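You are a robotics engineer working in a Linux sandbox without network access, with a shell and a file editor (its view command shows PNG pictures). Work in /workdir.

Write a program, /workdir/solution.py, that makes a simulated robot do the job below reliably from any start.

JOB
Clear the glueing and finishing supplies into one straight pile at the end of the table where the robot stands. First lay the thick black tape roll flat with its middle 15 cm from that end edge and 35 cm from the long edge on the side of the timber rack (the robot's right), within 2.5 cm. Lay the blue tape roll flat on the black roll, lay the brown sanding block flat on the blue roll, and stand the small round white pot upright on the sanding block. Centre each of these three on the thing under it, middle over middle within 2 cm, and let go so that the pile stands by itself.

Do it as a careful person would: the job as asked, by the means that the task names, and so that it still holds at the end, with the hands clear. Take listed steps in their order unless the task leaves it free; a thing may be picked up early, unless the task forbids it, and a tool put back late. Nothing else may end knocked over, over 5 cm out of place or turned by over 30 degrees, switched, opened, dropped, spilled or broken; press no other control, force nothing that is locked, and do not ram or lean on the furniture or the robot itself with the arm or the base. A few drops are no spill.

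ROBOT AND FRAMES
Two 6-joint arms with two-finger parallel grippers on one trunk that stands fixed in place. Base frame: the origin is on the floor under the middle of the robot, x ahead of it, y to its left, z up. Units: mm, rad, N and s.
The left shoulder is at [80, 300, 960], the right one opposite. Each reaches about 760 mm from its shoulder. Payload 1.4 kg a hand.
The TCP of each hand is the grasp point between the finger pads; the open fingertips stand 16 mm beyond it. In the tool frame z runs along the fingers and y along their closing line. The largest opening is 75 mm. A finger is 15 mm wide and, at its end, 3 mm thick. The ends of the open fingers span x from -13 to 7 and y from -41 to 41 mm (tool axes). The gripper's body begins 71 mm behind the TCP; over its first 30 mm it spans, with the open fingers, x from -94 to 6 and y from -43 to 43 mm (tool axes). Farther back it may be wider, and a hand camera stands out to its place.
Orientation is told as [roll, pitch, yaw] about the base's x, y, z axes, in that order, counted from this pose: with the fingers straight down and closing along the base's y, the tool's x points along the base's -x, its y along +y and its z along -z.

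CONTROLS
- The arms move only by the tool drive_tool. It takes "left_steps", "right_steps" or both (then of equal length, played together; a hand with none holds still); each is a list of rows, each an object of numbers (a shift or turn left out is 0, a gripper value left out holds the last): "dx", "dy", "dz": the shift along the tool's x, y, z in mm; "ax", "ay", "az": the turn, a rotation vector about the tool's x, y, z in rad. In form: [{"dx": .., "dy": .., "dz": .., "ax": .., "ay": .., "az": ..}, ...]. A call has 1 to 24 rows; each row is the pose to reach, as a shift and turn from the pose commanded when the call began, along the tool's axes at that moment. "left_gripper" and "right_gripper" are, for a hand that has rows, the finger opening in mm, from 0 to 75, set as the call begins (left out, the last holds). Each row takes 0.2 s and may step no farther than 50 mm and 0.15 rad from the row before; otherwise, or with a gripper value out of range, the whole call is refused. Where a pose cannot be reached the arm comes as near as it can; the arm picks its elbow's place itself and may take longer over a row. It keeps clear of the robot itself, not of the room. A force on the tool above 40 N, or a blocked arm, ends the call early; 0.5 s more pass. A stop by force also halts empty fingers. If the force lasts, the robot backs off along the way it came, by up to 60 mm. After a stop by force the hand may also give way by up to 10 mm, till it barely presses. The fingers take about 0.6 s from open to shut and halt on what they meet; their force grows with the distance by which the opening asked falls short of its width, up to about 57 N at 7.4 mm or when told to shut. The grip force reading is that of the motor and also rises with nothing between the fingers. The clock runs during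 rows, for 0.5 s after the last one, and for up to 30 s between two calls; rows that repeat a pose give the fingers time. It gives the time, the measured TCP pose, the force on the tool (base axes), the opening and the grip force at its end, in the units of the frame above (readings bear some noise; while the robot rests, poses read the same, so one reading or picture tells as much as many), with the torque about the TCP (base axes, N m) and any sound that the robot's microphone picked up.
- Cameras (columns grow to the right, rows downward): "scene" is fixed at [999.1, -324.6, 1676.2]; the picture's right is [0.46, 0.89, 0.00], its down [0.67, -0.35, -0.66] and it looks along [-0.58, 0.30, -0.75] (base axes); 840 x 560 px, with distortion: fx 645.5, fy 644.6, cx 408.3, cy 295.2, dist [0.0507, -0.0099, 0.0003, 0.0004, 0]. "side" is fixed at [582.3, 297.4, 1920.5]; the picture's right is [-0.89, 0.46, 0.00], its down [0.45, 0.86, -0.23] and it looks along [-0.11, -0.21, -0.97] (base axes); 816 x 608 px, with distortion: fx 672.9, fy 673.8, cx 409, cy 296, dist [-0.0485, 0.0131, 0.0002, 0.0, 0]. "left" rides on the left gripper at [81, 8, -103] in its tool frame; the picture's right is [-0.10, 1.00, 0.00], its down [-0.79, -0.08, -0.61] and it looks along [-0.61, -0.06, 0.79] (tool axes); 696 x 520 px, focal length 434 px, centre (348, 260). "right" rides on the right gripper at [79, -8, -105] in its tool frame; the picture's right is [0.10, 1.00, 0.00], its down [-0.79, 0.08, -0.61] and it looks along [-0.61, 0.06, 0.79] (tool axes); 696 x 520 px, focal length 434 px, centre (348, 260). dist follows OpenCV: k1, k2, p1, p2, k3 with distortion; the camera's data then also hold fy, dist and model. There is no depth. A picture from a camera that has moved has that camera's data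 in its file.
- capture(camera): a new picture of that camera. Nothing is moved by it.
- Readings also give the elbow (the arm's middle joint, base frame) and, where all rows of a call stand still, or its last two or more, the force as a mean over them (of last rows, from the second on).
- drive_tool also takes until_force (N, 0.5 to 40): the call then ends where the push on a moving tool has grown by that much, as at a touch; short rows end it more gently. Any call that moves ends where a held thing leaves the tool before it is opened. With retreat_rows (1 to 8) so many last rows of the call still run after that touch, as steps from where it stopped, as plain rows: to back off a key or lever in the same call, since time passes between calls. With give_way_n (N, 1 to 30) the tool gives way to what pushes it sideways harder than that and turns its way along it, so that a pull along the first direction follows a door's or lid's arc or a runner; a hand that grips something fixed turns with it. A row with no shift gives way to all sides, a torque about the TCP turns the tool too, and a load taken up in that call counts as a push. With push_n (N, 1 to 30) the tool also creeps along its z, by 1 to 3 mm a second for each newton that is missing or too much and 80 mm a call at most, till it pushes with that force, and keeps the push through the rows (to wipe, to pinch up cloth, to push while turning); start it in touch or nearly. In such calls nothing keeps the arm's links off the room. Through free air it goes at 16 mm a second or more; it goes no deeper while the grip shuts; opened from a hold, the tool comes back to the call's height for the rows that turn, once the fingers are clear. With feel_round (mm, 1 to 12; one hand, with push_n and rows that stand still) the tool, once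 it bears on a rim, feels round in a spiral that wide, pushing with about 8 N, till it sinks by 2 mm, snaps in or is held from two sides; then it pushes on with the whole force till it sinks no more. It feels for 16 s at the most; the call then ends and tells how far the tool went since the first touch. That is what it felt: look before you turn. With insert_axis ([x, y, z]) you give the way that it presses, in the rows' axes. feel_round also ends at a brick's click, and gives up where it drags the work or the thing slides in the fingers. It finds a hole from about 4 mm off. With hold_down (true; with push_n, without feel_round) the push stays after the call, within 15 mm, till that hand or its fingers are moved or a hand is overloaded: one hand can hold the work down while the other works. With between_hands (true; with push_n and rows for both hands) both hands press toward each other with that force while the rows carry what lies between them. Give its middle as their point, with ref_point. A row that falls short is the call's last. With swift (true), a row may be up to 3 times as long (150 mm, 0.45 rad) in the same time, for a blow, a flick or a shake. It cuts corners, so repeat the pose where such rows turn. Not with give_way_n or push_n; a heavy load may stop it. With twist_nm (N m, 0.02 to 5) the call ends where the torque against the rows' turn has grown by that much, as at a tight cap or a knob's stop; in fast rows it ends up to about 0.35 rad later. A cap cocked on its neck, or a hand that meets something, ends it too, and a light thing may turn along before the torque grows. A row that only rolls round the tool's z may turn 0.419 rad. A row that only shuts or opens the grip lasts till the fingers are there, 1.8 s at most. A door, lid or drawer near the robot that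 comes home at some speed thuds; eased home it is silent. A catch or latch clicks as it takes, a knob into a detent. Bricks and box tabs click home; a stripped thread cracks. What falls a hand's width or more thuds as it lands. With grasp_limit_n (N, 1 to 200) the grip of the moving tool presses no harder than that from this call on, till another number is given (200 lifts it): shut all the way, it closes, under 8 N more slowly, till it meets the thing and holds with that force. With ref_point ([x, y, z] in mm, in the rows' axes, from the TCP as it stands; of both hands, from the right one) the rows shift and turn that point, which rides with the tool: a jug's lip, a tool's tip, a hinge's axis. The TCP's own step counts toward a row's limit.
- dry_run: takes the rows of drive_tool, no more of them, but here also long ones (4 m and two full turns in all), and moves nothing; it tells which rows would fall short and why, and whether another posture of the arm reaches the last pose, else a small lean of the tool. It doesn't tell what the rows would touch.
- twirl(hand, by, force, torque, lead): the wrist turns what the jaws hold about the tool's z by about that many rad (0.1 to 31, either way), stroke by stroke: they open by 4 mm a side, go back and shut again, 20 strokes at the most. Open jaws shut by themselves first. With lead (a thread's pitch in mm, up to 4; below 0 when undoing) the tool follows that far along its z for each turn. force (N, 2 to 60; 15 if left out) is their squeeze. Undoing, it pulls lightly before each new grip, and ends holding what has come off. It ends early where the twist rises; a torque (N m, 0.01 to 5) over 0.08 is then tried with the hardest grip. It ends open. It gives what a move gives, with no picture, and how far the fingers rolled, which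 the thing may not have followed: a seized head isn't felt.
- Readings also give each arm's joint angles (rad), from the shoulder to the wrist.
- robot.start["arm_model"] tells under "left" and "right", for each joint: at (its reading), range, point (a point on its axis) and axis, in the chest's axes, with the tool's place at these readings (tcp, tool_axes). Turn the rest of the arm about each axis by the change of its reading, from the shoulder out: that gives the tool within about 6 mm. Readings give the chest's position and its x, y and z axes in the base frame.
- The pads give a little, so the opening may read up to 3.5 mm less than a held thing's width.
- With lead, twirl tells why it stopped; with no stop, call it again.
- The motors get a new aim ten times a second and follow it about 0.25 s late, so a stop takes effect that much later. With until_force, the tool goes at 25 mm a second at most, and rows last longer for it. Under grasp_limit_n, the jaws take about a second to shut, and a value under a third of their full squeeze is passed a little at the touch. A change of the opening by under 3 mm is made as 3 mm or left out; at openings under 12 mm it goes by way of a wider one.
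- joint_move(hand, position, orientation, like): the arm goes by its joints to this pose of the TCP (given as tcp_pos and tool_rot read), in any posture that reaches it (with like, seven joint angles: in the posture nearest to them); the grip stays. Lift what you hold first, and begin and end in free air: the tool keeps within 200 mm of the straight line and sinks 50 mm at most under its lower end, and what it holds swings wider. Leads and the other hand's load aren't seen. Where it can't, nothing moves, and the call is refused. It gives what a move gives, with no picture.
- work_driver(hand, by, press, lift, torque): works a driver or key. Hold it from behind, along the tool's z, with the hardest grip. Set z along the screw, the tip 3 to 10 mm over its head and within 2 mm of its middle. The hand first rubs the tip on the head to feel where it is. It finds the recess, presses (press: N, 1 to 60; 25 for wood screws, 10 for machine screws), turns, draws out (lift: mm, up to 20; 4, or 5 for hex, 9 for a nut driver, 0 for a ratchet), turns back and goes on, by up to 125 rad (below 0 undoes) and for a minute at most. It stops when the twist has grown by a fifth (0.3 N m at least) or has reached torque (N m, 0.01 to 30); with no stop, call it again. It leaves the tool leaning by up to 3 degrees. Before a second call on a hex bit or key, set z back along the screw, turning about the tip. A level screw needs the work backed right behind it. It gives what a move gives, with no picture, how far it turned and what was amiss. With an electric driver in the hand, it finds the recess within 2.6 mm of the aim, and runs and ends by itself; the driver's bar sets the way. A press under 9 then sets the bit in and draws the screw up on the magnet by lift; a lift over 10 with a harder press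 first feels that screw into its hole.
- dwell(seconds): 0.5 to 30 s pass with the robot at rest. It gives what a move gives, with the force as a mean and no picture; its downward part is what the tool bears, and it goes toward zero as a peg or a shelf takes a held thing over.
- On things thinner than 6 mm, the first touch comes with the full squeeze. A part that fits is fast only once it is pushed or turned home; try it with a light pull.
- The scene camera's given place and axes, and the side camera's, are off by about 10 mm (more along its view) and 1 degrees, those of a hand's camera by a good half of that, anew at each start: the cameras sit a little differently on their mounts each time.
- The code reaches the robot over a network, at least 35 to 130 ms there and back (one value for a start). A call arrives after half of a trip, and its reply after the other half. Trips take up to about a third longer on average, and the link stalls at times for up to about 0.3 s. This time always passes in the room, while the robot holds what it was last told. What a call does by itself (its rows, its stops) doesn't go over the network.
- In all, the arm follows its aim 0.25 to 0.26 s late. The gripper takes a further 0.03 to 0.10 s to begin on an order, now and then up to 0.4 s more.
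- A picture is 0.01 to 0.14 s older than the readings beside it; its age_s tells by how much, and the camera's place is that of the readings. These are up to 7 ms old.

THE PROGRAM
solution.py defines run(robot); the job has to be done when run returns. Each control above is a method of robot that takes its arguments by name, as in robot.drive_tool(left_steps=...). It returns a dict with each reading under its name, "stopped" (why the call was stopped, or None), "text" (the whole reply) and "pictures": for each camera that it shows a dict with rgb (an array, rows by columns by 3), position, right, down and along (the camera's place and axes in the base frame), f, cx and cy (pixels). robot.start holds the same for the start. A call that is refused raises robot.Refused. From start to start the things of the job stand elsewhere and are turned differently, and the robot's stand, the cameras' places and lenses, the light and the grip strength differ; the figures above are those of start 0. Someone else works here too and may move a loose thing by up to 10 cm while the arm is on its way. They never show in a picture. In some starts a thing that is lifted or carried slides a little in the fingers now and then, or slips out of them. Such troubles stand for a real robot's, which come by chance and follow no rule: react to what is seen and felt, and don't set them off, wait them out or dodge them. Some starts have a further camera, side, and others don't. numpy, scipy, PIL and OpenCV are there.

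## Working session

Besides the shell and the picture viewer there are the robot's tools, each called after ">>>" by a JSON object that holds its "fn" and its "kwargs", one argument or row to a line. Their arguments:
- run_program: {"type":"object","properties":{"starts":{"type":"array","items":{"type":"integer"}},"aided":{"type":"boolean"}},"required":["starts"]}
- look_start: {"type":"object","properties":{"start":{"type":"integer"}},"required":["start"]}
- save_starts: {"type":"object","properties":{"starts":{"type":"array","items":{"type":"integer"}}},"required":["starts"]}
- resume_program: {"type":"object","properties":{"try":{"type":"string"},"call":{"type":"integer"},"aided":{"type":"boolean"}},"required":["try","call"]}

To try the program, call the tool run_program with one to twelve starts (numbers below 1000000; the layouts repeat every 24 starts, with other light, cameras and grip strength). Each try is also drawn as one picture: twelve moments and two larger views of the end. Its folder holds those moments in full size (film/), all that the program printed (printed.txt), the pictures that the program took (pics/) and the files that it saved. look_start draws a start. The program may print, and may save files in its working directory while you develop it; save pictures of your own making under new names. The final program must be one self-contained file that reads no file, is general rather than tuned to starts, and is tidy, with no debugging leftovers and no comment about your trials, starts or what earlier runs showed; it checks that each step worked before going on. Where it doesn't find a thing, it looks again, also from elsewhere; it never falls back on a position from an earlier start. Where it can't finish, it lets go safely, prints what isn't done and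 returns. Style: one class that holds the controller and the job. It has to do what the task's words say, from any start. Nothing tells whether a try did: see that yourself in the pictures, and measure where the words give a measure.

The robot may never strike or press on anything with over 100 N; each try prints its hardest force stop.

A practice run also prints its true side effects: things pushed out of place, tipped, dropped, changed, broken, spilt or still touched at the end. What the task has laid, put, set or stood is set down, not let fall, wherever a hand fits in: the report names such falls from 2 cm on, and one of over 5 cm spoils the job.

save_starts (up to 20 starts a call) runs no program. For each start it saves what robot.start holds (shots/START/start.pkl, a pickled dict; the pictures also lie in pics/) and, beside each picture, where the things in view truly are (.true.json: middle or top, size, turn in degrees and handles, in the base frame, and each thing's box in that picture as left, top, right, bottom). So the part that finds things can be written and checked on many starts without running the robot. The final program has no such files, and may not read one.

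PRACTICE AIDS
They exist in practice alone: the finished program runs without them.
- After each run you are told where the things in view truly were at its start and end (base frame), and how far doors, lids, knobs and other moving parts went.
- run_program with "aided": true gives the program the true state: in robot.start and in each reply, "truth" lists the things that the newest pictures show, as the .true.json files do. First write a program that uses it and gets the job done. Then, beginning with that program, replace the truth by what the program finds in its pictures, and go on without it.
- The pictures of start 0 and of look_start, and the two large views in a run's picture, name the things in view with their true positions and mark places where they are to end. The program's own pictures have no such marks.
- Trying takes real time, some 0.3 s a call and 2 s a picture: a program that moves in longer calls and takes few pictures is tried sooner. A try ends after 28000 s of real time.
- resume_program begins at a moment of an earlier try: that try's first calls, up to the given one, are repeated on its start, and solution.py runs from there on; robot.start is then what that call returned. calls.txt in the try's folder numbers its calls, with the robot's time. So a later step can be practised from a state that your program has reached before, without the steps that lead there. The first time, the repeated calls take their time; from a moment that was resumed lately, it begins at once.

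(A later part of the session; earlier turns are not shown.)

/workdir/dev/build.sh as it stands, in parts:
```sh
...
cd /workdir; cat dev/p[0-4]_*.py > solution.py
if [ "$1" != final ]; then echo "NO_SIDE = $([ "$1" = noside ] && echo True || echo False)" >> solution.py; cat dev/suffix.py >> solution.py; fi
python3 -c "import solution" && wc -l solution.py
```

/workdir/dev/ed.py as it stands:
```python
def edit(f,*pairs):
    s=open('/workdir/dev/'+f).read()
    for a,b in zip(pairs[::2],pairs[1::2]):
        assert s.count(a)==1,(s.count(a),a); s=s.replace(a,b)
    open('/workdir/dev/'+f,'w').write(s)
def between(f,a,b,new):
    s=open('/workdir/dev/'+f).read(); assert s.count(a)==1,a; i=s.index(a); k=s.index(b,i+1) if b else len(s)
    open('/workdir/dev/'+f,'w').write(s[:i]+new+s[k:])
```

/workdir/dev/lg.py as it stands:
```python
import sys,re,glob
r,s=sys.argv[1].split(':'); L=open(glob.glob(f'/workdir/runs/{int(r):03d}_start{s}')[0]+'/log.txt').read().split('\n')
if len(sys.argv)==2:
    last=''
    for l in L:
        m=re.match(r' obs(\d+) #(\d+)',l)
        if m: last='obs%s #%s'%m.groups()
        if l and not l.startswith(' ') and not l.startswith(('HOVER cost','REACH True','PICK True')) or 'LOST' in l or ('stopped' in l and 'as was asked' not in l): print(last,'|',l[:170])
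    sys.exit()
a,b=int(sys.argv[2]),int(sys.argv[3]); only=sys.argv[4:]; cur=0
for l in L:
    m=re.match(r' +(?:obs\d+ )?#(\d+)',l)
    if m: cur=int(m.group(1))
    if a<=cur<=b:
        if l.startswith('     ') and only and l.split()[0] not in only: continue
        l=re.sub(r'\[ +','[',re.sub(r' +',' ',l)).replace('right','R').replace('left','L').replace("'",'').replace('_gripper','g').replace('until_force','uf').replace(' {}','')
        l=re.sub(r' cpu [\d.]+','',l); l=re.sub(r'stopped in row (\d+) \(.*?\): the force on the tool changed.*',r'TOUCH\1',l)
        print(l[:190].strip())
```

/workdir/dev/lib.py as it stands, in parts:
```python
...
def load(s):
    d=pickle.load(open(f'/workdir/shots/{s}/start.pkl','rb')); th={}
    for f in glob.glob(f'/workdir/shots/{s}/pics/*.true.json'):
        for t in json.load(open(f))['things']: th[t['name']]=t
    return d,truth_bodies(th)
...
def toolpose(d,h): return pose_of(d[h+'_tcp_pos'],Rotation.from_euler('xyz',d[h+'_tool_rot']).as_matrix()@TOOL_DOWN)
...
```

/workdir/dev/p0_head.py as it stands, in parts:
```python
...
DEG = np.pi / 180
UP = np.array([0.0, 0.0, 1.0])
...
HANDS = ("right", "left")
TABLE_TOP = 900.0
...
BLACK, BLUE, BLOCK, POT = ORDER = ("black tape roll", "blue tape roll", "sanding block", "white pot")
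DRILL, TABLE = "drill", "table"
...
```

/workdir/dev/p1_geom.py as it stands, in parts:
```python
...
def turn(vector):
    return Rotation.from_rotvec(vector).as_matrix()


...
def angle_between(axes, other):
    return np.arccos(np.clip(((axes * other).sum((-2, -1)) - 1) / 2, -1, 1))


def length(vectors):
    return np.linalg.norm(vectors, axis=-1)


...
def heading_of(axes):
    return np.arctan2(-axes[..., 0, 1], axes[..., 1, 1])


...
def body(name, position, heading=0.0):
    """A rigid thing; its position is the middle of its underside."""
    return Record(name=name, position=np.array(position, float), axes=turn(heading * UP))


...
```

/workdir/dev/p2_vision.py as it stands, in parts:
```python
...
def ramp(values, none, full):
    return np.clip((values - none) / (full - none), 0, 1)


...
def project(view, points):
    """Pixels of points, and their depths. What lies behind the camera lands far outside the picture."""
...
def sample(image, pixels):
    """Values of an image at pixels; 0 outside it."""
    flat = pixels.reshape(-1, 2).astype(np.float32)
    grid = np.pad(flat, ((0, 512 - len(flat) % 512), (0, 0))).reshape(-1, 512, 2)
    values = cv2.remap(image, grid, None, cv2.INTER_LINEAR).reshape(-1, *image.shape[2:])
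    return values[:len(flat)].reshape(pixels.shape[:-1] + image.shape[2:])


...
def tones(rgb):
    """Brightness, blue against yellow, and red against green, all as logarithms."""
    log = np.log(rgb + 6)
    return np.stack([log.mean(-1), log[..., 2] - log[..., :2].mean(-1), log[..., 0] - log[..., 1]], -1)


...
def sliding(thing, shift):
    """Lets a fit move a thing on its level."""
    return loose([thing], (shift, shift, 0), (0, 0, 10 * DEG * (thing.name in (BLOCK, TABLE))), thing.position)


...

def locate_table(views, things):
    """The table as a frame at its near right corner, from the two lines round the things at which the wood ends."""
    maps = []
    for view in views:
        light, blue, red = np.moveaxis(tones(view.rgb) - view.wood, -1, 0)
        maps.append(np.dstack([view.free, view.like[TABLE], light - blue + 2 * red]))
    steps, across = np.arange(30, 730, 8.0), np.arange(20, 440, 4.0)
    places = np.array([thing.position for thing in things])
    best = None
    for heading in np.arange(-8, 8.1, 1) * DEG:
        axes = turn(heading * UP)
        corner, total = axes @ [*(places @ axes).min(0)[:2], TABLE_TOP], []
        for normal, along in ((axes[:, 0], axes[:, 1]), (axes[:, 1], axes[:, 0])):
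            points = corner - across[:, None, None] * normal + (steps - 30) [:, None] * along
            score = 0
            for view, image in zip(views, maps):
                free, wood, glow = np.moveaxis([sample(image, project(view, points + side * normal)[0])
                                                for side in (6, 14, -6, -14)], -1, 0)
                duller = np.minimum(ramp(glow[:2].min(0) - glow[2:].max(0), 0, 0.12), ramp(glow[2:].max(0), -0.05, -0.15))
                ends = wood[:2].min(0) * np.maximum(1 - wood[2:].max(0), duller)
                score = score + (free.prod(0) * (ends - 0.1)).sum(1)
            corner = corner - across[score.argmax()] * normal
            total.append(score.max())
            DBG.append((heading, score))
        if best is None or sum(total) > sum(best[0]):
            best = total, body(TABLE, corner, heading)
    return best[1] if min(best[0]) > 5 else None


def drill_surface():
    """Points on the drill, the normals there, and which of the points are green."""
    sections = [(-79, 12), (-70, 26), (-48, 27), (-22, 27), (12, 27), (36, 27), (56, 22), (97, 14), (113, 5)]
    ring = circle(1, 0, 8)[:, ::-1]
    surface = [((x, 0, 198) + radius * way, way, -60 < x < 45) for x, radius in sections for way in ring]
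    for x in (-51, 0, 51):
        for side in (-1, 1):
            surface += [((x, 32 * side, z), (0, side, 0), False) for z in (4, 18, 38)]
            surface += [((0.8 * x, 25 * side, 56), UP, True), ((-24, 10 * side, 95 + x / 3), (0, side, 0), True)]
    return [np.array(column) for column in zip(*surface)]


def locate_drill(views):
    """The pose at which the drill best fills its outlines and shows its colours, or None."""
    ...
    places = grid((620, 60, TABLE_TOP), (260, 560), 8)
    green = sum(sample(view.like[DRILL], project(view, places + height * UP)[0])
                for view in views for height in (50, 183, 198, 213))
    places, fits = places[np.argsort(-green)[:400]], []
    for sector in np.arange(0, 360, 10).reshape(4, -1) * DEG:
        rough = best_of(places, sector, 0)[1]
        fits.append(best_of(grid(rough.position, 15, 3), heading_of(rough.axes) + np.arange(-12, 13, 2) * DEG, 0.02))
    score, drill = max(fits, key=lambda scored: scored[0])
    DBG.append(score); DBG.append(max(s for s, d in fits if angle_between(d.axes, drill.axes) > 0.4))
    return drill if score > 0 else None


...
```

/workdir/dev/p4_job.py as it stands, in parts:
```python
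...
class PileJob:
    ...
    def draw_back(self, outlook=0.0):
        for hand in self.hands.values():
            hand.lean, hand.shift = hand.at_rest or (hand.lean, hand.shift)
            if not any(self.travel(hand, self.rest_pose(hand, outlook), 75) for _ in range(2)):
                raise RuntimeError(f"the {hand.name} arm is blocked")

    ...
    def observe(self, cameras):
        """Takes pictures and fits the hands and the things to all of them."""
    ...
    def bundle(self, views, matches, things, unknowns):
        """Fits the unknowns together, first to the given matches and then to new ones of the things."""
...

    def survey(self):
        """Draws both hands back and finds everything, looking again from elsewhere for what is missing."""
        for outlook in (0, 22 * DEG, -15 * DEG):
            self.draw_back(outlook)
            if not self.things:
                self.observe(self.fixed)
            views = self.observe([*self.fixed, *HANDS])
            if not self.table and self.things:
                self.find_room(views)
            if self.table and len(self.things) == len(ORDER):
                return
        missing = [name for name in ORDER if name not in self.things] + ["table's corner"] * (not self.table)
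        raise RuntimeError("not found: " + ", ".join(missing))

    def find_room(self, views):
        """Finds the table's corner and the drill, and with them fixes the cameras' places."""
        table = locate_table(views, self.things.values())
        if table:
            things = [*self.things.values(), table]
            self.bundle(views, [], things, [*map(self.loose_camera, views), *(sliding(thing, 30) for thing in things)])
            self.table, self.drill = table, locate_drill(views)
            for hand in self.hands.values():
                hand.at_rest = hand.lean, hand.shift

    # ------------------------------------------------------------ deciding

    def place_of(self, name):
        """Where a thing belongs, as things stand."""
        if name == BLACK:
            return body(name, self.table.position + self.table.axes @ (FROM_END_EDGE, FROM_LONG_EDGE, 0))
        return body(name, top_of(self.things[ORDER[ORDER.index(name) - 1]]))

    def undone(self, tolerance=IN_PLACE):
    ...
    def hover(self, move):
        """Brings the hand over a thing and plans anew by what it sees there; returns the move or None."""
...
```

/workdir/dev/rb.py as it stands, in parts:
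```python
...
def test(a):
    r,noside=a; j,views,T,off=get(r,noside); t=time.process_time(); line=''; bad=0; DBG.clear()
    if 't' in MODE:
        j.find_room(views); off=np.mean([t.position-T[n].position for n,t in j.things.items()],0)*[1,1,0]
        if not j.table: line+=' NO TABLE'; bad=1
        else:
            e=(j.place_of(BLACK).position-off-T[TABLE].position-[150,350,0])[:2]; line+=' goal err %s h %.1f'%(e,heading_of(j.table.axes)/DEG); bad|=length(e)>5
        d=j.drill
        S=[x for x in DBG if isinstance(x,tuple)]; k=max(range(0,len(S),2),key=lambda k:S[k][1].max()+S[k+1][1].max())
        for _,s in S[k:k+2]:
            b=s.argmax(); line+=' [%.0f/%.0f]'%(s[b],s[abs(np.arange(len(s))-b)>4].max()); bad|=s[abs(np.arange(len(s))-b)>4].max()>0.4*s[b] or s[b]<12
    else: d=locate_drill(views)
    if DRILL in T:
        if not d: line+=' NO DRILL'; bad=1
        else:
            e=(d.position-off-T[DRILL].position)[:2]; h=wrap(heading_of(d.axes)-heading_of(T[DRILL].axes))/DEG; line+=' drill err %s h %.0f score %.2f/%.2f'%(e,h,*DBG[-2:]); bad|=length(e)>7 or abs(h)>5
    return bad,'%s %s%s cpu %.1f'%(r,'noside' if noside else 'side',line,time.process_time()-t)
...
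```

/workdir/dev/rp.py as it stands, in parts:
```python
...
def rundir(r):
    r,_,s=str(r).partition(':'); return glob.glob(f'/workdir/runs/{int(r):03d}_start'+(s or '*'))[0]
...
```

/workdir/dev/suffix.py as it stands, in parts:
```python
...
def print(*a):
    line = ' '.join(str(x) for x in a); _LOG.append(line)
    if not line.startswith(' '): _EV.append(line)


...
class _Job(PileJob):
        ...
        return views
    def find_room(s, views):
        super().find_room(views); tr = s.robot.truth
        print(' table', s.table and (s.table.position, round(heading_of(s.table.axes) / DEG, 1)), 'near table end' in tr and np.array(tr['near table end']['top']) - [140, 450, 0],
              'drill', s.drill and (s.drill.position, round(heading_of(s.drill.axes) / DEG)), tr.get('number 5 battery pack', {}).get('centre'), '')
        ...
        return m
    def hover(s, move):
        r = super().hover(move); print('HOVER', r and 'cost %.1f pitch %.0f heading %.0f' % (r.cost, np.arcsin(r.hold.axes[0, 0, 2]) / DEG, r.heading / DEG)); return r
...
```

```bash
cd /workdir/dev && python3 - <<'EOF'
from ed import *
between('p2_vision.py','def locate_table(views','def drill_surface','''def wood_ends(view, image, points, normal):
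    """How surely the wood ends at each of the points. The floor beyond it may be only a little duller."""
    free, wood, glow = np.moveaxis([sample(image, project(view, points + side * normal)[0])
                                    for side in (6, 14, -6, -14)], -1, 0)
    inside, outside = glow[:2].min(0), glow[2:].max(0)
    duller = np.minimum(ramp(inside - outside, 0, 0.12), ramp(outside, -0.05, -0.15))
    return free.prod(0) * (wood[:2].min(0) * np.maximum(1 - wood[2:].max(0), duller) - 0.1)


def locate_table(views, things):
    """The table as a frame at its near right corner, sought outside the things; None unless both edges are clear."""
    images = [np.dstack([view.free, view.like[TABLE], (tones(view.rgb) - view.wood) @ np.float32([1, -1, 2])])
              for view in views]
    steps, across = np.arange(0, 700, 8.0), np.arange(20, 440, 4.0)
    places, options = np.array([thing.position for thing in things]), []
    for heading in np.arange(-8, 8.1, 1) * DEG:
        axes = turn(heading * UP)
        corner, total, clear = axes @ [*(places @ axes).min(0)[:2], TABLE_TOP], 0, True
        for normal, along in ((axes[:, 0], axes[:, 1]), (axes[:, 1], axes[:, 0])):
            points = corner - across[:, None, None] * normal + steps[:, None] * along
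            score = sum(wood_ends(view, image, points, normal).sum(1) for view, image in zip(views, images))
            best = across[score.argmax()]
            corner, total = corner - best * normal, total + score.max()
            clear &= score.max() > 2 * max(score[abs(across - best) > 16].max(), 6)
        options.append((total, body(TABLE, corner, heading) if clear else None))
    return max(options, key=lambda option: option[0])[1]


''')
edit('p2_vision.py','''    DBG.append(score); DBG.append(max(s for s, d in fits if angle_between(d.axes, drill.axes) > 0.4))
    return drill if score > 0 else None''','''    return drill if score > 0.15 else None''')
between('p4_job.py','    def survey(self)','    # ------------------------------------------------------------ deciding','''    def survey(self):
        """Draws both hands back and finds everything, looking again from elsewhere for what is missing."""
        for outlook in (0, -20 * DEG, 22 * DEG):
            self.draw_back(outlook)
            if not self.things:
                self.observe(self.fixed)
            views = self.observe([*self.fixed, *HANDS])
            if self.things and not self.table:
                self.find_table(views)
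            self.drill = locate_drill(views) or self.drill
            missing = [name for name in ORDER if name not in self.things] + ["table's corner"] * (not self.table)
            if self.drill and not missing:
                return
        if missing:
            raise RuntimeError("not found: " + ", ".join(missing))

    def find_table(self, views):
        """Finds the table's corner, and with it fixes the cameras' places."""
        table = locate_table(views, self.things.values())
        if table:
            things = [*self.things.values(), table]
            self.bundle(views, [], things, [*map(self.loose_camera, views), *(sliding(thing, 30) for thing in things)])
            self.table = table
            for hand in self.hands.values():
                hand.at_rest = hand.lean, hand.shift

''')
edit('suffix.py','''    def find_room(s, views):
        super().find_room(views); tr = s.robot.truth''','''    def survey(s):
        first = not s.table; old = s.drill; super().survey(); tr = s.robot.truth
        if old and (length(old.position - s.drill.position) > 8 or angle_between(old.axes, s.drill.axes) > 0.1): print('DRILL MOVED', s.drill.position, round(heading_of(s.drill.axes) / DEG))
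        if not first: return''',"    def hover(s, move):","    def draw_back(s, outlook=0.0):\n        if outlook: print('OUTLOOK %.0f' % (outlook / DEG))\n        super().draw_back(outlook)\n    def hover(s, move):")
edit('seq.py','j.find_room(views)','j.find_table(views); j.drill=locate_drill(views)')
between('rb.py',"        j.find_room(views)","    else: d=locate","""        j.find_table(views); off=np.mean([t.position-T[n].position for n,t in j.things.items()],0)*[1,1,0]
        if not j.table: line+=' NO TABLE'; bad=1
        else:
            e=(j.place_of(BLACK).position-off-T[TABLE].position-[150,350,0])[:2]; line+=' goal err %s h %.1f'%(e,heading_of(j.table.axes)/DEG); bad|=length(e)>4
        d=locate_drill(views)
""")
edit('rb.py',"h %.0f score %.2f/%.2f'%(e,h,*DBG[-2:])","h %.0f'%(e,h)","length(e)>7","length(e)>9")
EOF
timeout 570 python3 rb.py t | cut -c1-100
```

```text
007:13 noside NO TABLE drill err [-6.5  1.1] h 2 cpu 1.6
008:22 noside goal err [-0.6  1.1] h -1.2 drill err [8.7 2.1] h 0 cpu 1.6
2 bad of 58
```

```bash
cd /workdir/dev && python3 lg.py 013:54 | tail -7 | cut -c1-200; python3 lg.py 013:54 92 122 pot | cut -c1-260; python3 lg.py 013:60 | grep -m3 "MOVE for pot" | cut -c1-200
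```

```text
obs20 #75 | MOVE for block : block left -> [568.7  12.8 973. ] cost 1.4 hold [[-24.    0.   22.7]] pitch 44 heading -1 cpu 0.1
obs28 #100 | PUT True
obs29 #106 | MOVE for pot : pot left -> [ 572.6    8.6 1003. ] cost 0.3 hold [[  0.  -38.   39.4]] pitch 46 heading -64 cpu 0.1
obs31 #112 | REACH False
obs32 #120 | MOVE for pot : pot right -> [ 572.6    8.6 1003. ] cost 0.4 hold [[ 0.  38.  38.8]] pitch 51 heading 16 cpu 0.1
obs40 #145 | PUT True
obs41 #151 | The pile stands.
#92 L n=21 d=124 -> [526.8 54.2 1034.2] F[-5.9 3.8 -4.1] gap 61.2 60N t=109
obs26 #94 l lean[1. 2.9 -0.7] shift[9. -21. -7.9]
pot [442.1 -195.4 922.5] tilt 0.0 ERR[4.1 -24.4 -0.5] truetilt 0 le 0.00/0.00 sc 0.00/0.00
#95 L n=6 d=29 -> [538.3 46.4 1013.4] F[-3.1 2.3 0.5] gap 61.2 59N t=112
obs27 #97 l lean[1.3 3.1 -0.6] shift[8.6 -21.3 -8. ]
pot [442.1 -195.4 922.5] tilt 0.0 ERR[4.1 -24.4 -0.5] truetilt 0 le 0.00/0.00 sc 0.00/0.00
#98 L n=5 d=16 {uf: 12} -> [542.1 44.5 1002.7] F[1.9 -1.2 4. ] gap 61.2 60N t=114
obs28 #100 l lean[1.3 2.9 -0.4] shift[8.9 -21.9 -8.8]
pot [442.1 -195.4 922.5] tilt 0.0 ERR[4.1 -24.4 -0.5] truetilt 0 le 0.00/0.00 sc 0.00/0.00
PUT True
#101 L n=6 d=0 {Lg: 75.0} -> [541.3 44.6 998.5] F[0.5 -0.6 0.8] gap 74.9 0N t=116
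#102 L n=9 d=60 -> [523.6 55.8 1038.2] F[-1.3 -0.3 -3.7] gap 74.9 0N t=119
#103 L n=14 d=319 {Lg: 75.0} -> [322.5 295. 1096.4] F[0.2 -0.3 0.2] gap 74.9 0N t=122
obs29 #106 r lean[-1.8 -0.1 1.7] shift[0.9 -23.5 0. ] l lean[-0.7 2.6 -0.5] shift[6. -23.8 -1.2]
pot [441.9 -195.2 922.5] tilt 0.0 ERR[3.9 -24.2 -0.5] truetilt 0 sc 0.00/0.00 ri 1.00/1.00 le 0.00/0.00
MOVE for pot : pot L -> [572.6 8.6 1003. ] cost 0.3 hold [[0. -38. 39.4]] pitch 46 heading -64
#107 L n=20 d=483 {Lg: 38.0} -> [385.4 -162.2 983.1] F[-4.5 7.5 -1.7] gap 38.0 0N t=128
obs30 #109 l lean[2.8 2.2 0.5] shift[9.1 -15.4 -11.1]
pot [441.9 -195.2 922.5] tilt 0.0 ERR[3.9 -24.2 -0.5] truetilt 0 le 0.86/0.95 sc 0.00/0.00
HOVER cost 0.3 pitch 44 heading -64
#110 L n=4 d=20 {Lg: 38.0} -> [387.7 -171.6 984.4] F[-4. 6.1 -1.9] gap 38.0 0N t=130
obs31 #112 l lean[2.8 2.2 0.3] shift[9.1 -16.6 -10.8]
pot [507.2 -257.8 922.5] tilt 0.0 ERR[4.2 -25.8 -0.5] truetilt 0 le 0.96/0.80 sc 1.00/0.74
REACH False
#113 L n=6 d=0 {Lg: 38.0} -> [387.7 -171.7 984.5] F[-3.3 5.5 -2.9] gap 38.0 0N t=133
#114 L n=9 d=58 -> [388. -171.9 985.8] F[-3.4 4.9 -2. ] gap 38.0 0N t=134
#115 L n=8 d=49 -> [376.2 -153.6 1012.7] F[0.8 -1.7 -3.5] gap 38.0 0N t=136
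#116 L n=4 d=18 -> [371.5 -147.4 1028.3] F[-0.3 -0.4 -3.4] gap 38.0 0N t=137
#117 L n=19 d=450 {Lg: 75.0} -> [320.7 298.7 1092.5] F[-2.4 -1.3 -4.3] gap 74.9 0N t=142
obs32 #120 r lean[-2.1 -0.1 1.7] shift[1.4 -23.7 1. ] l lean[-0.6 2.5 -0.5] shift[5.6 -23.4 -1.5]
pot [507.1 -257.9 922.5] tilt 0.0 ERR[4.1 -25.9 -0.5] truetilt 0 sc 1.00/0.74 ri 0.97/0.99 le 0.00/0.00
MOVE for pot : pot R -> [572.6 8.6 1003. ] cost 0.4 hold [[0. 38. 38.8]] pitch 51 heading 16
#121 R n=9 d=193 {Rg: 38.0} -> [470.6 -205.7 982.8] F[1.1 -0.3 2.3] gap 37.6 0N t=145
obs74 #264 | MOVE for pot : pot left -> [ 549.4  168.8 1003. ] cost 0.7 hold [[  0.  -38.   38.5]] pitch 54 heading -72 cpu 0.1
obs75 #272 | MOVE for pot : pot left -> [ 549.3  168.7 1003. ] cost 0.7 hold [[  0.  -38.   38.5]] pitch 54 heading -72 cpu 0.1
obs76 #280 | MOVE for pot : pot left -> [ 549.3  168.7 1003. ] cost 0.7 hold [[  0.  -38.   38.5]] pitch 54 heading -72 cpu 0.1
```

```bash
cd /workdir/runs && grep -E "^  #(107|110|113|114|115|116|117) " 013_start54/log.txt | cut -c1-420; grep -E "^  #(26[5-9]|27[0-2]) " 013_start60/log.txt | cut -c1-420; cat 0*/log.txt | grep -E "^  #" | sed -E 's/^.* t=[0-9]+ //' | sed -E 's/[-0-9.]+/N/g' | cut -c1-170 | sort | uniq -c | sort -rn | head -20
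```

```text
  #107 left n=20 d=483 {'left_gripper': 38.0} -> [ 385.4 -162.2  983.1] F[-4.5  7.5 -1.7] gap 38.0 0N t=128  
  #110 left n=4 d=20 {'left_gripper': 38.0} -> [ 387.7 -171.6  984.4] F[-4.   6.1 -1.9] gap 38.0 0N t=130  
  #113 left n=6 d=0 {'left_gripper': 38.0} -> [ 387.7 -171.7  984.5] F[-3.3  5.5 -2.9] gap 38.0 0N t=133  
  #114 left n=9 d=58 {} -> [ 388.  -171.9  985.8] F[-3.4  4.9 -2. ] gap 38.0 0N t=134  
  #115 left n=8 d=49 {} -> [ 376.2 -153.6 1012.7] F[ 0.8 -1.7 -3.5] gap 38.0 0N t=136  
  #116 left n=4 d=18 {} -> [ 371.5 -147.4 1028.3] F[-0.3 -0.4 -3.4] gap 38.0 0N t=137  
  #117 left n=19 d=450 {'left_gripper': 75.0} -> [ 320.7  298.7 1092.5] F[-2.4 -1.3 -4.3] gap 74.9 0N t=142  
  #265 left n=23 d=546 {'left_gripper': 38.0} -> [ 394.9 -213.   990. ] F[-3.9  7.3 -1.8] gap 38.1 0N t=396  
  #266 left n=3 d=38 {'left_gripper': 38.0} -> [ 394.9 -213.   990.1] F[-2.9  7.  -2.3] gap 38.1 0N t=397  
  #267 left n=3 d=38 {'left_gripper': 38.0} -> [ 394.9 -213.1  990.1] F[-4.2  7.3 -1.9] gap 38.1 0N t=398  
  #268 left n=3 d=38 {'left_gripper': 38.0} -> [ 394.9 -213.1  990.1] F[-2.9  6.4 -1.8] gap 38.1 0N t=399  
  #269 left n=21 d=515 {'left_gripper': 75.0} -> [ 338.4  283.3 1083. ] F[-3.  -1.1 -2.4] gap 75.0 0N t=404  
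   2151  
     96  stops so far: N, the hardest at N N
     43 stopped in row N (right hand): the force on the tool changed by as much as was asked; the  
     42 stopped in row N (left hand): the force on the tool changed by as much as was asked; the c 
      2 stopped in row N (right hand): the held thing left the tool; the commanded pose is now the 
      2 stopped in row N (right hand): the force on the tool changed by as much as was asked; the  stops so far: N, the hardest at N N
      2 stopped in row N (left hand): the held thing left the tool; the commanded pose is now the  
      2 stopped in row N (left hand): the held thing left the tool; the commanded pose is now the 
      1 stopped in row N (right hand): the held thing left the tool; the commanded pose is now th 
      1 stopped in row N (right hand): the force on the tool passed its limit at N N (the reading stops so far: N, the hardest at N N
      1 stopped in row N (left hand): the force on the tool passed its limit at N N (the readings stops so far: N, the hardest at N N
      1 stopped in row N (left hand): the force on the tool changed by as much as was asked; the c stops so far: N, the hardest at N N
      1  heard: thud
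```

```bash
cd /workdir/dev && python3 - <<'EOF'
from rp import *
d,T=load(0); print(np.round(d['arm_model']['left']['range'],2).tolist(),np.round(d['arm_model']['right']['range'],2).tolist())
for r,lo,hi in (('013:54',107,117),('013:60',265,269)):
    for n,a,rep in pickle.load(open(rundir(r)+'/dump.pkl','rb'))['log']:
        if lo<=n<=hi:
            e=a['left_steps'][-1]; p=toolpose(rep,'left')
            print(n,rep['left_tcp_pos'],rep['left_joint angles'],'cmd',p.axes@[e['dx'],e['dy'],e['dz']],rep['right_tcp_pos'])
mx=[]
for f in sorted(glob.glob('/workdir/runs/0*/dump.pkl')):
    L=pickle.load(open(f,'rb'))['log']
    if L: mx.append((min(r['left_joint angles'][0] for _,_,r in L),max(r['right_joint angles'][0] for _,_,r in L),f.split('/')[3]))
print(sorted(mx)[:8]); print(sorted(mx,key=lambda m:-m[1])[:5])
EOF
```

```text
[[-2.58, 3.02], [-1.54, 2.06], [0.0, 0.0], [0.03, 3.05], [-1.54, 1.54], [0.03, 3.11], [-2.06, 2.06]] [[-2.58, 3.02], [-1.54, 2.06], [0.0, 0.0], [0.03, 3.05], [-1.54, 1.54], [0.03, 3.11], [-2.06, 2.06]]
107 [385.4, -162.2, 983.1] [0.976, 0.583, 0.0, 1.241, 0.49, 1.583, -0.194] cmd [-294.5 -363.3 -118.9] [325.7, -245.5, 1094.9]
110 [387.7, -171.6, 984.4] [0.977, 0.613, 0.0, 1.196, 0.492, 1.569, -0.195] cmd [  3.8 -19.9  -1. ] [325.7, -245.5, 1094.9]
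113 [387.7, -171.7, 984.5] [0.977, 0.613, 0.0, 1.196, 0.492, 1.569, -0.195] cmd [0. 0. 0.] [325.7, -245.5, 1094.9]
114 [388.0, -171.9, 985.8] [0.977, 0.613, 0.0, 1.19, 0.497, 1.567, -0.195] cmd [-12.6  18.8  53. ] [325.6, -245.5, 1094.9]
115 [376.2, -153.6, 1012.7] [0.977, 0.546, 0.0, 1.169, 0.614, 1.567, -0.195] cmd [-12.3  18.4  43.4] [325.6, -245.5, 1094.9]
116 [371.5, -147.4, 1028.3] [0.977, 0.517, 0.0, 1.155, 0.656, 1.567, -0.195] cmd [-4.8  7.2 15.8] [325.6, -245.5, 1094.9]
117 [320.7, 298.7, 1092.5] [-0.033, -0.216, 0.0, 1.583, 1.309, 1.456, -0.215] cmd [-344.1  234.   171.3] [325.6, -245.5, 1094.9]
265 [394.9, -213.0, 990.0] [0.969, 0.707, 0.0, 1.084, 0.407, 1.431, -0.188] cmd [-389.9 -380.1  -39.9] [333.4, -260.7, 1096.4]
266 [394.9, -213.0, 990.1] [0.969, 0.707, 0.0, 1.084, 0.407, 1.431, -0.188] cmd [  1.3 -34.4 -16.4] [333.4, -260.7, 1096.4]
267 [394.9, -213.1, 990.1] [0.969, 0.707, 0.0, 1.084, 0.407, 1.431, -0.188] cmd [  1.3 -34.4 -16.5] [333.3, -260.6, 1096.4]
268 [394.9, -213.1, 990.1] [0.969, 0.707, 0.0, 1.084, 0.407, 1.431, -0.188] cmd [  1.3 -34.3 -16.5] [333.3, -260.6, 1096.4]
269 [338.4, 283.3, 1083.0] [0.026, -0.099, 0.0, 1.508, 1.337, 1.463, -0.192] cmd [-328.5  228.2  324.1] [335.1, -255.5, 1097.3]
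[(-0.033, 0.656, '013_start54'), (-0.005, 0.091, '005_start15'), (-0.005, 0.272, '005_start8'), (-0.005, 0.288, '008_start15'), (-0.005, 0.396, '013_start56'), (-0.005, 0.471, '008_start18'), (-0.005, 0.489, '013_start51'), (-0.005, 0.49, '013_start59')]
[(0.005, 0.915, '007_start12'), (-0.005, 0.895, '006_start8'), (-0.005, 0.834, '008_start21'), (0.005, 0.796, '008_start17'), (0.061, 0.794, '012_start15')]
```

```bash
cd /workdir/dev && wc -l p*.py && cat p0_head.py p1_geom.py
```

```text
   57 p0_head.py
  170 p1_geom.py
  427 p2_vision.py
  139 p3_plan.py
  611 p4_job.py
 1404 total
"""Piles up a black tape roll, a blue tape roll, a sanding block and a pot at the near end of the table.

Lengths are in mm and angles in rad, in the robot's base frame. Every thing has a shape model that is fitted to
the edges in the pictures. All cameras together give the layout; the hand's own camera guides each grip and each
setting down, since the arms' readings are not exact.
"""
from types import SimpleNamespace as Record

import cv2
import numpy as np
from scipy.ndimage import maximum_filter1d, uniform_filter1d
from scipy.sparse import coo_matrix
from scipy.sparse.csgraph import dijkstra
from scipy.spatial.transform import Rotation

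DEG = np.pi / 180
UP = np.array([0.0, 0.0, 1.0])
TOOL_DOWN = np.diag([-1.0, 1.0, -1.0])
HANDS = ("right", "left")
TABLE_TOP = 900.0
FROM_END_EDGE, FROM_LONG_EDGE = 150.0, 350.0

BLACK, BLUE, BLOCK, POT = ORDER = ("black tape roll", "blue tape roll", "sanding block", "white pot")
DRILL, TABLE = "drill", "table"

# profile: (radius, height) along the outside of a round thing; wall: radius at which it is pinched; flare: that
# wall's outward lean; depth: how far the fingertips go below the top; opening: finger gap on the way in; play: how
# far the open fingers may be off to one side; held: finger gaps that show a good grip.
SHAPES = {
    BLACK: Record(height=48.0, radius=57.5, profile=[(57.5, 0), (57.5, 48)], core=39.7, wall=46.0, flare=0.0,
                  depth=27.0, opening=56.0, play=6.0, held=(13.0, 36.0)),
    BLUE: Record(height=25.0, radius=56.0, profile=[(56.0, 0), (56.0, 25)], core=39.7, wall=46.0, flare=0.0,
                 depth=19.0, opening=52.0, play=6.0, held=(12.0, 33.0)),
    BLOCK: Record(height=30.0, radius=63.0, half=np.array([55.0, 31.0]), core=None, flare=0.0,
                  depth=23.0, opening=75.0, play=3.0, held=(54.0, 68.0)),
    POT: Record(height=45.0, radius=42.0, profile=[(35.3, 0), (36.0, 3), (41.8, 44.7)], core=None, wall=38.0,
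                flare=6 * DEG, depth=21.0, opening=38.0, play=4.0, held=(1.2, 18.0)),
}
HOOK = Record(depth=9.0, opening=0.0, play=8.0)         # the same for shut fingers that draw a roll nearer
# The drill as boxes (middle, half sizes), with x towards its chuck: battery, handle, head, chuck.
DRILL_BOXES = np.array([[(0, 0, 30), (56, 37, 30)], [(-18, 0, 115), (38, 19, 55)],
                        [(-12, 0, 198), (72, 31, 33)], [(110, 0, 198), (50, 22, 22)]], float)
BLOCK_CHAMFER, POT_INNER_RIM = 3.0, 39.7
CAMERA_PLACE, CAMERA_ROOT = np.array([86.0, 0.0, -114.0]), np.array([-43.0, 0.0, -135.0])

PITCHES = np.arange(24, 59, 2.5) * DEG
HEADINGS = np.arange(-120, 121, 8) * DEG
SLANT = 0.55            # a hand comes in and leaves along a line that leans back by this much per mm of height
HOVER = 20.0            # room under the fingertips, or under a load, before going down
SLACK = 12.0            # what the joints' friction swallows of a lift that follows a descent
IN_PLACE = 12.0         # a thing this near its place is left there
EASY, TOO_HARD = 2.0, 14.0      # costs of a move, as given by `strain`
# How a load may have moved in the fingers: (mm down, degrees about the closing line).
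SLIDES = [(drop, angle) for angle in (0, 12, -12, 25, -25, 42, -42) for drop in (0, 13, 26)]
MOST_MOVES = 24
FAINTEST_EDGE = 0.012
INERTIA = 4.0           # how strongly a fit holds on to what was known, since neighbouring edge points err alike


# ---------------------------------------------------------------- geometry

def turn(vector):
    return Rotation.from_rotvec(vector).as_matrix()


def turn_vector(matrix):
    return Rotation.from_matrix(matrix).as_rotvec()


def squared(axes):
    """The axes freed of rounding errors."""
    return turn(turn_vector(axes))


def angle_between(axes, other):
    return np.arccos(np.clip(((axes * other).sum((-2, -1)) - 1) / 2, -1, 1))


def length(vectors):
    return np.linalg.norm(vectors, axis=-1)


def wrap(angle, period=2 * np.pi):
    return (angle + period / 2) % period - period / 2


def level(heading):
    """Unit vectors in the table's plane."""
    return np.stack([np.cos(heading), np.sin(heading), np.zeros_like(heading)], -1)


def heading_of(axes):
    return np.arctan2(-axes[..., 0, 1], axes[..., 1, 1])


def bearing_of(vectors):
    return np.arctan2(vectors[..., 1], vectors[..., 0])


def tool_axes(heading, pitch):
    """Fingers that close level and point along `heading`, raised from straight down by `pitch`."""
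    heading, pitch = np.broadcast_arrays(np.asarray(heading, float), np.asarray(pitch, float))
    ahead, cos, sin = level(heading), np.cos(pitch)[..., None], np.sin(pitch)[..., None]
    return np.stack([-cos * ahead - sin * UP, level(heading + np.pi / 2), sin * ahead - cos * UP], -1)


def body(name, position, heading=0.0):
    """A rigid thing; its position is the middle of its underside."""
    return Record(name=name, position=np.array(position, float), axes=turn(heading * UP))


def pose_of(position, axes):
    return Record(position=np.array(position, float), axes=np.array(axes, float))


def seen_from(frame, thing):
    """The thing's pose in another pose's coordinates."""
    return Record(name=thing.name, position=(thing.position - frame.position) @ frame.axes,
                  axes=squared(frame.axes.T @ thing.axes))


def carried_by(frame, thing):
    return Record(**{**vars(thing), "position": frame.position + frame.axes @ thing.position,
                     "axes": frame.axes @ thing.axes})


def middle(thing):
    return thing.position + thing.axes[:, 2] * SHAPES[thing.name].height / 2


def circle(radius, height, count):
    return radius * level(np.arange(count) * 2 * np.pi / count) + height * UP


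def box_corners(centre, half):
    return np.array(centre) + np.array(half) * [(x, y, z) for x in (-1, 1) for y in (-1, 1) for z in (-1, 1)]


def vertices(name, count):
    """Points in a thing's own frame whose convex hull is its shape."""
    shape = SHAPES[name]
    if name != BLOCK:
        return np.vstack([circle(radius, height, count) for radius, height in shape.profile])
    half = np.r_[shape.half, shape.height / 2]
    return np.vstack([box_corners(half * UP, half - BLOCK_CHAMFER * (1 - face)) for face in np.eye(3)])


def filled(corners):
    """Points spread over a convex part, given its corners."""
    first, second = np.triu_indices(len(corners), 1)
    between = [corners[first] + (corners[second] - corners[first]) * t for t in (0.25, 0.5, 0.75)]
    points = np.vstack([corners, *between])
    return points[np.unique(np.round(points / 11), axis=0, return_index=True)[1]]


def distance_to(thing, points):
    """Signed distance from points to a thing's solid shape."""
    local = (points - thing.position) @ thing.axes
    if thing.name == TABLE:
        beyond = [local * [-1, -1, 1]]
    elif thing.name == DRILL:
        beyond = [abs(local - centre) - half for centre, half in DRILL_BOXES]
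    else:
        shape = SHAPES[thing.name]
        upward = abs(local[..., 2:] - shape.height / 2) - shape.height / 2
        across = abs(local[..., :2]) - shape.half if thing.name == BLOCK else \
            length(local[..., :2])[..., None] - shape.radius
        beyond = [np.concatenate([across, upward], -1)]
    return np.min([length(np.maximum(b, 0)) + np.minimum(b.max(-1), 0) for b in beyond], 0)


def finger_parts(gap):
    """Both fingers as convex parts in the tool's frame."""
    sections = [(-9, 2.5, 15), (-28, 7, -14), (-60, 24, -56), (-94, 24, -70)]
    parts = []
    for side in (-1, 1):
        rings = [[(x, side * (gap / 2 + y), z) for x in (8, far) for y in (0, thick)] for far, thick, z in sections]
        parts += [np.array(a + b, float) for a, b in zip(rings, rings[1:])]
    return parts


def palm_part(gap):
    return box_corners((-43, 0, -84), (51, max(45, gap / 2 + 24), 18))


def arm_dimensions(model, chest):
    """Link lengths and joint ranges, as angles between the links, from the robot's own description of an arm."""
    point, axis = np.array(model["point"]) + chest, np.array(model["axis"])
    ranges = np.array(model["range"]) - np.array(model["at"])[:, None]
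    ahead = np.cross(axis[1], UP)
    wrist = point[6] + axis[6] * ((point[5] - point[6]) @ axis[6])
    links = np.diff([point[1], point[3], point[4], wrist], axis=0)
    rise = np.arctan2(links[:, 2], links @ ahead)
    return Record(base=np.array([*point[0, :2], point[1, 2]]), offset=(point[1] - point[0]) @ ahead,
                  camera=CAMERA_PLACE, links=length(links),
                  wrist=np.array(model["tool_axes"]) @ (wrist - chest - model["tcp"]),
                  ranges=[ranges[1] - rise[0], ranges[3] + rise[0] - rise[1], ranges[4] + rise[1] - rise[2],
                          np.array(model["range"][5]) - np.pi / 2, np.array(model["range"][6])])


def posture(arm, position, axes):
    """For tool poses: the reserve of reach (below 0: out of reach), and balls (centres, radii) round the links."""
    wrist = position + axes @ arm.wrist
    swing = bearing_of(wrist - arm.base)
    ahead, across = level(swing), level(swing + np.pi / 2)
    fingers = axes[..., 2]
    sideways = (fingers * across).sum(-1)
    last = fingers - sideways[:, None] * across
    last /= length(last)[:, None]
    shoulder, bend = arm.base + arm.offset * ahead, wrist - arm.links[2] * last
    span = bend - shoulder
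    upper, fore, reach = arm.links[0], arm.links[1], length(span)
    lift = np.arccos(np.clip((upper ** 2 + reach ** 2 - fore ** 2) / (2 * upper * reach), -1, 1))
    rise = np.arctan2(span[:, 2], (span * ahead).sum(-1)) + lift
    elbow = shoulder + upper * (np.cos(rise)[:, None] * ahead + np.sin(rise)[:, None] * UP)
    rises = [rise] + [np.arctan2(link[:, 2], (link * ahead).sum(-1)) for link in (bend - elbow, last)]
    under = np.cross(across, last)
    roll = np.arctan2((axes[..., 1] * under).sum(-1), (axes[..., 0] * under).sum(-1))
    angles = [-rises[0], rises[0] - rises[1], rises[1] - rises[2], np.arcsin(sideways.clip(-1, 1)), roll]
    reserve = np.min([upper + fore - reach] + [200 * np.minimum(angle - low, high - angle)
                                               for angle, (low, high) in zip(angles, arm.ranges)], 0)
    chain = [(shoulder, elbow, 8, 42), (elbow, bend, 8, 42), (bend, wrist + 60 * fingers, 5, 34),
             (wrist - 52 * under, wrist - 62 * under, 2, 40)]
    balls = [(a + (b - a) * t, radius) for a, b, count, radius in chain for t in np.linspace(0, 1, count)]
    balls += [(position + axes @ (arm.camera + t * (CAMERA_ROOT - arm.camera)), 8 if t else 19)
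              for t in np.linspace(0, 0.8, 7)]
    return reserve, np.stack([centre for centre, _ in balls], 1), np.array([radius for _, radius in balls], float)
```

```bash
cd /workdir/dev && cat p3_plan.py
```

```text
# ---------------------------------------------------------------- planning

def tip_drop(pitches):
    """How far the fingertips reach below the TCP."""
    return 15 * np.cos(pitches) + 7 * np.sin(pitches)


def holds_for(name):
    """Ways to hold a thing, as tool poses in its frame: round things by their wall, the block across its width."""
    shape = SHAPES[name]
    spots = [(-back, 0) for back in (0, 12, 24, 34)] if name == BLOCK else [(0, -shape.wall), (0, shape.wall)]
    spots, pitches = np.tile(spots, (len(PITCHES), 1)), np.repeat(PITCHES, len(spots))
    rolls = turn(-shape.flare * np.sign(spots[:, 1:]) * [1, 0, 0])
    return Record(position=np.c_[spots, shape.height - shape.depth + tip_drop(pitches)], grip=shape,
                  axes=rolls @ tool_axes(0, pitches),
                  cost=0.4 * ((pitches - 36 * DEG) / (20 * DEG)) ** 2 + (spots[:, 0] / 32) ** 2)


def hooks_for(name):
    """Ways to hook the shut fingertips behind a roll's near wall. Rolling the hand lifts its camera off the table."""
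    shape = SHAPES[name]
    pitches, rolls = np.reshape(np.meshgrid(np.arange(42, 70, 3), [0, -22, 22, -45, 45]), (2, -1)) * DEG
    ahead = HOOK.depth * np.tan(pitches) - shape.core - 4
    return Record(position=np.c_[ahead, 0 * ahead, shape.height - HOOK.depth + tip_drop(pitches)], grip=HOOK,
                  axes=tool_axes(0, pitches) @ turn(rolls[:, None] * UP),
                  cost=((pitches - 42 * DEG) / (25 * DEG)) ** 2 + (rolls / (70 * DEG)) ** 2)


def chosen(poses, index):
    return pose_of(poses.position[index], poses.axes[index])


def tool_poses(holds, frame, headings):
    """Tool poses [hold, heading] for a thing that stands at `frame`, turned about its own axis to each heading."""
    spins = frame.axes @ turn((headings - heading_of(frame.axes))[:, None] * UP)
    return pose_of(frame.position + np.einsum("hij,sj->shi", spins, holds.position), spins @ holds.axes[:, None])


def raised(pose, height, slant=SLANT):
    """A tool pose drawn up and back along the way in."""
    return pose_of(pose.position + height * (UP - slant * level(bearing_of(pose.axes[..., 2]))), pose.axes)


def hand_points(gap):
    return np.vstack([filled(part) for part in finger_parts(gap) + [palm_part(gap)]])


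def strain(hand, poses, points, obstacles, table_counts=False):
    """The cost of tool poses: about 0 where all is easy, 1 where reach or room gets tight, and steeply rising."""
    position, axes = poses.position.reshape(-1, 3), poses.axes.reshape(-1, 3, 3)
    lean, shift = hand.at_work or (hand.lean, hand.shift)
    reserve = posture(hand.arm, position - shift, lean.T @ axes)[0]
    reached = reserve > -8
    position, axes = position[reached], axes[reached]
    _, centres, radii = posture(hand.arm, position, axes)
    spread = position[:, None] + points @ axes.transpose(0, 2, 1)
    room = 1.8 * (centres[..., 2] - radii - TABLE_TOP).min(1)
    if table_counts:
        room = np.minimum(room, 1.2 * (spread[..., 2].min(1) - TABLE_TOP))
    for thing in obstacles:
        near = distance_to(thing, position) < 190
        room = np.minimum(room, (distance_to(thing, centres) - radii).min(1))
        room[near] = np.minimum(room[near], distance_to(thing, spread[near]).min(1))
    cost = np.exp((8 - reserve.clip(-40)) / 4)
    cost[reached] += np.exp((12 - room.clip(-60)) / 6)
    return cost.reshape(poses.position.shape[:-1])


def effort(hand, poses, grip, thing, obstacles):
    """The cost of going down to, or coming up from, each of the tool poses at a thing."""
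    around = [other for other in obstacles if other.name != thing.name and not rests_on(thing, other)]
    cost = sum(strain(hand, raised(poses, up), hand_points(grip.opening), around) for up in (0, grip.depth + HOVER))
    askew = wrap(bearing_of(poses.axes[..., 2]) - bearing_of(poses.position - hand.arm.base))
    return cost + 0.3 * (askew / (45 * DEG)) ** 2


def route(hand, start, goal, points, obstacles, table):
    """Tool poses from start to goal: the cheapest way through a lattice of raised and drawn-in versions of the line.

    A load is kept low and away from the table's edges.
    """
    swing = turn_vector(goal.axes @ start.axes.T)
    share = np.linspace(0, 1, int(max(length(goal.position - start.position) / 25, length(swing) / 0.15)) + 2)
    line = start.position + share[:, None] * (goal.position - start.position)
    inward = (hand.arm.base - line) * [1, 1, 0]
    ups, ins = np.arange(-5, 9) * 18.0, np.arange(-2, 11) * 22.0
    nodes = line[:, None, None] + ups[:, None, None] * UP + ins[:, None] * (inward.T / length(inward)).T[:, None, None]
    axes = np.broadcast_to((turn(share[:, None] * swing) @ start.axes)[:, None, None], (*nodes.shape, 3))
    cost = 1 + 6 * strain(hand, pose_of(nodes, axes), points, obstacles, True)
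    if hand.load:
        load = (nodes + axes @ hand.load.position - table.position) @ table.axes
        cost += (load[..., 2].clip(0) + 20) / 25 * (1 + np.exp((80 - load[..., :2].min(-1)) / 30))
    states = np.concatenate([nodes, 0 * nodes[..., :1] + 100 * length(swing) * share[:, None, None, None]], -1)
    index = np.arange(cost.size).reshape(cost.shape)
    padded, states, cost = np.pad(index, 1, mode="edge"), states.reshape(-1, 4), cost.ravel()
    around = np.lib.stride_tricks.sliding_window_view(padded, (3, 3, 3)).reshape(-1, 27)
    first, second = np.unique(np.c_[np.repeat(index.ravel(), 27), around.ravel()], axis=0).T
    weights = (1 + length(states[first] - states[second])) * (cost[first] + cost[second])
    begin, end = index[[0, -1], np.argmin(abs(ups)), np.argmin(abs(ins))]
    following = dijkstra(coo_matrix((weights, (first, second))), indices=end, return_predecessors=True)[1]
    way = [begin]
    while way[-1] != end:
        way.append(following[way[-1]])
    steps = np.c_[states[way, :3], share[np.unravel_index(way, index.shape)[0]]]
    steps = np.vstack([steps[0], *np.linspace(steps[:-1], steps[1:], 5, axis=1)[:, 1:]])
    steps = uniform_filter1d(np.pad(steps, ((3, 3), (0, 0)), mode="edge"), 7, axis=0, mode="nearest")
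    return pose_of(steps[:, :3], turn(steps[:, 3:] * swing) @ start.axes)


def gap_between(thing, other):
    """The level distance between two things' outlines; below 0 where one reaches over the other."""
    def flat(item):
        return body(item.name, [*item.position[:2], 0], heading_of(item.axes))

    rim = filled(vertices(thing.name, 16)) * [1, 1, 0] + 12 * UP
    return distance_to(flat(other), flat(thing).position + rim @ flat(thing).axes.T).min()


def top_of(thing):
    return thing.position + SHAPES[thing.name].height * thing.axes[:, 2]


def lowest(thing):
    return thing.position[2] + (vertices(thing.name, 24) @ thing.axes[2]).min()


def tilt_of(thing):
    return np.arccos(min(thing.axes[2, 2], 1))


def rests_on(thing, other):
    return other.name != DRILL and thing.position[2] > other.position[2] + 12 and gap_between(thing, other) < 2


def lasting(obstacles, thing):
    """The obstacles that may not be moved out of a thing's way."""
    return [other for other in obstacles if other.name not in ORDER[ORDER.index(thing.name):]]
```

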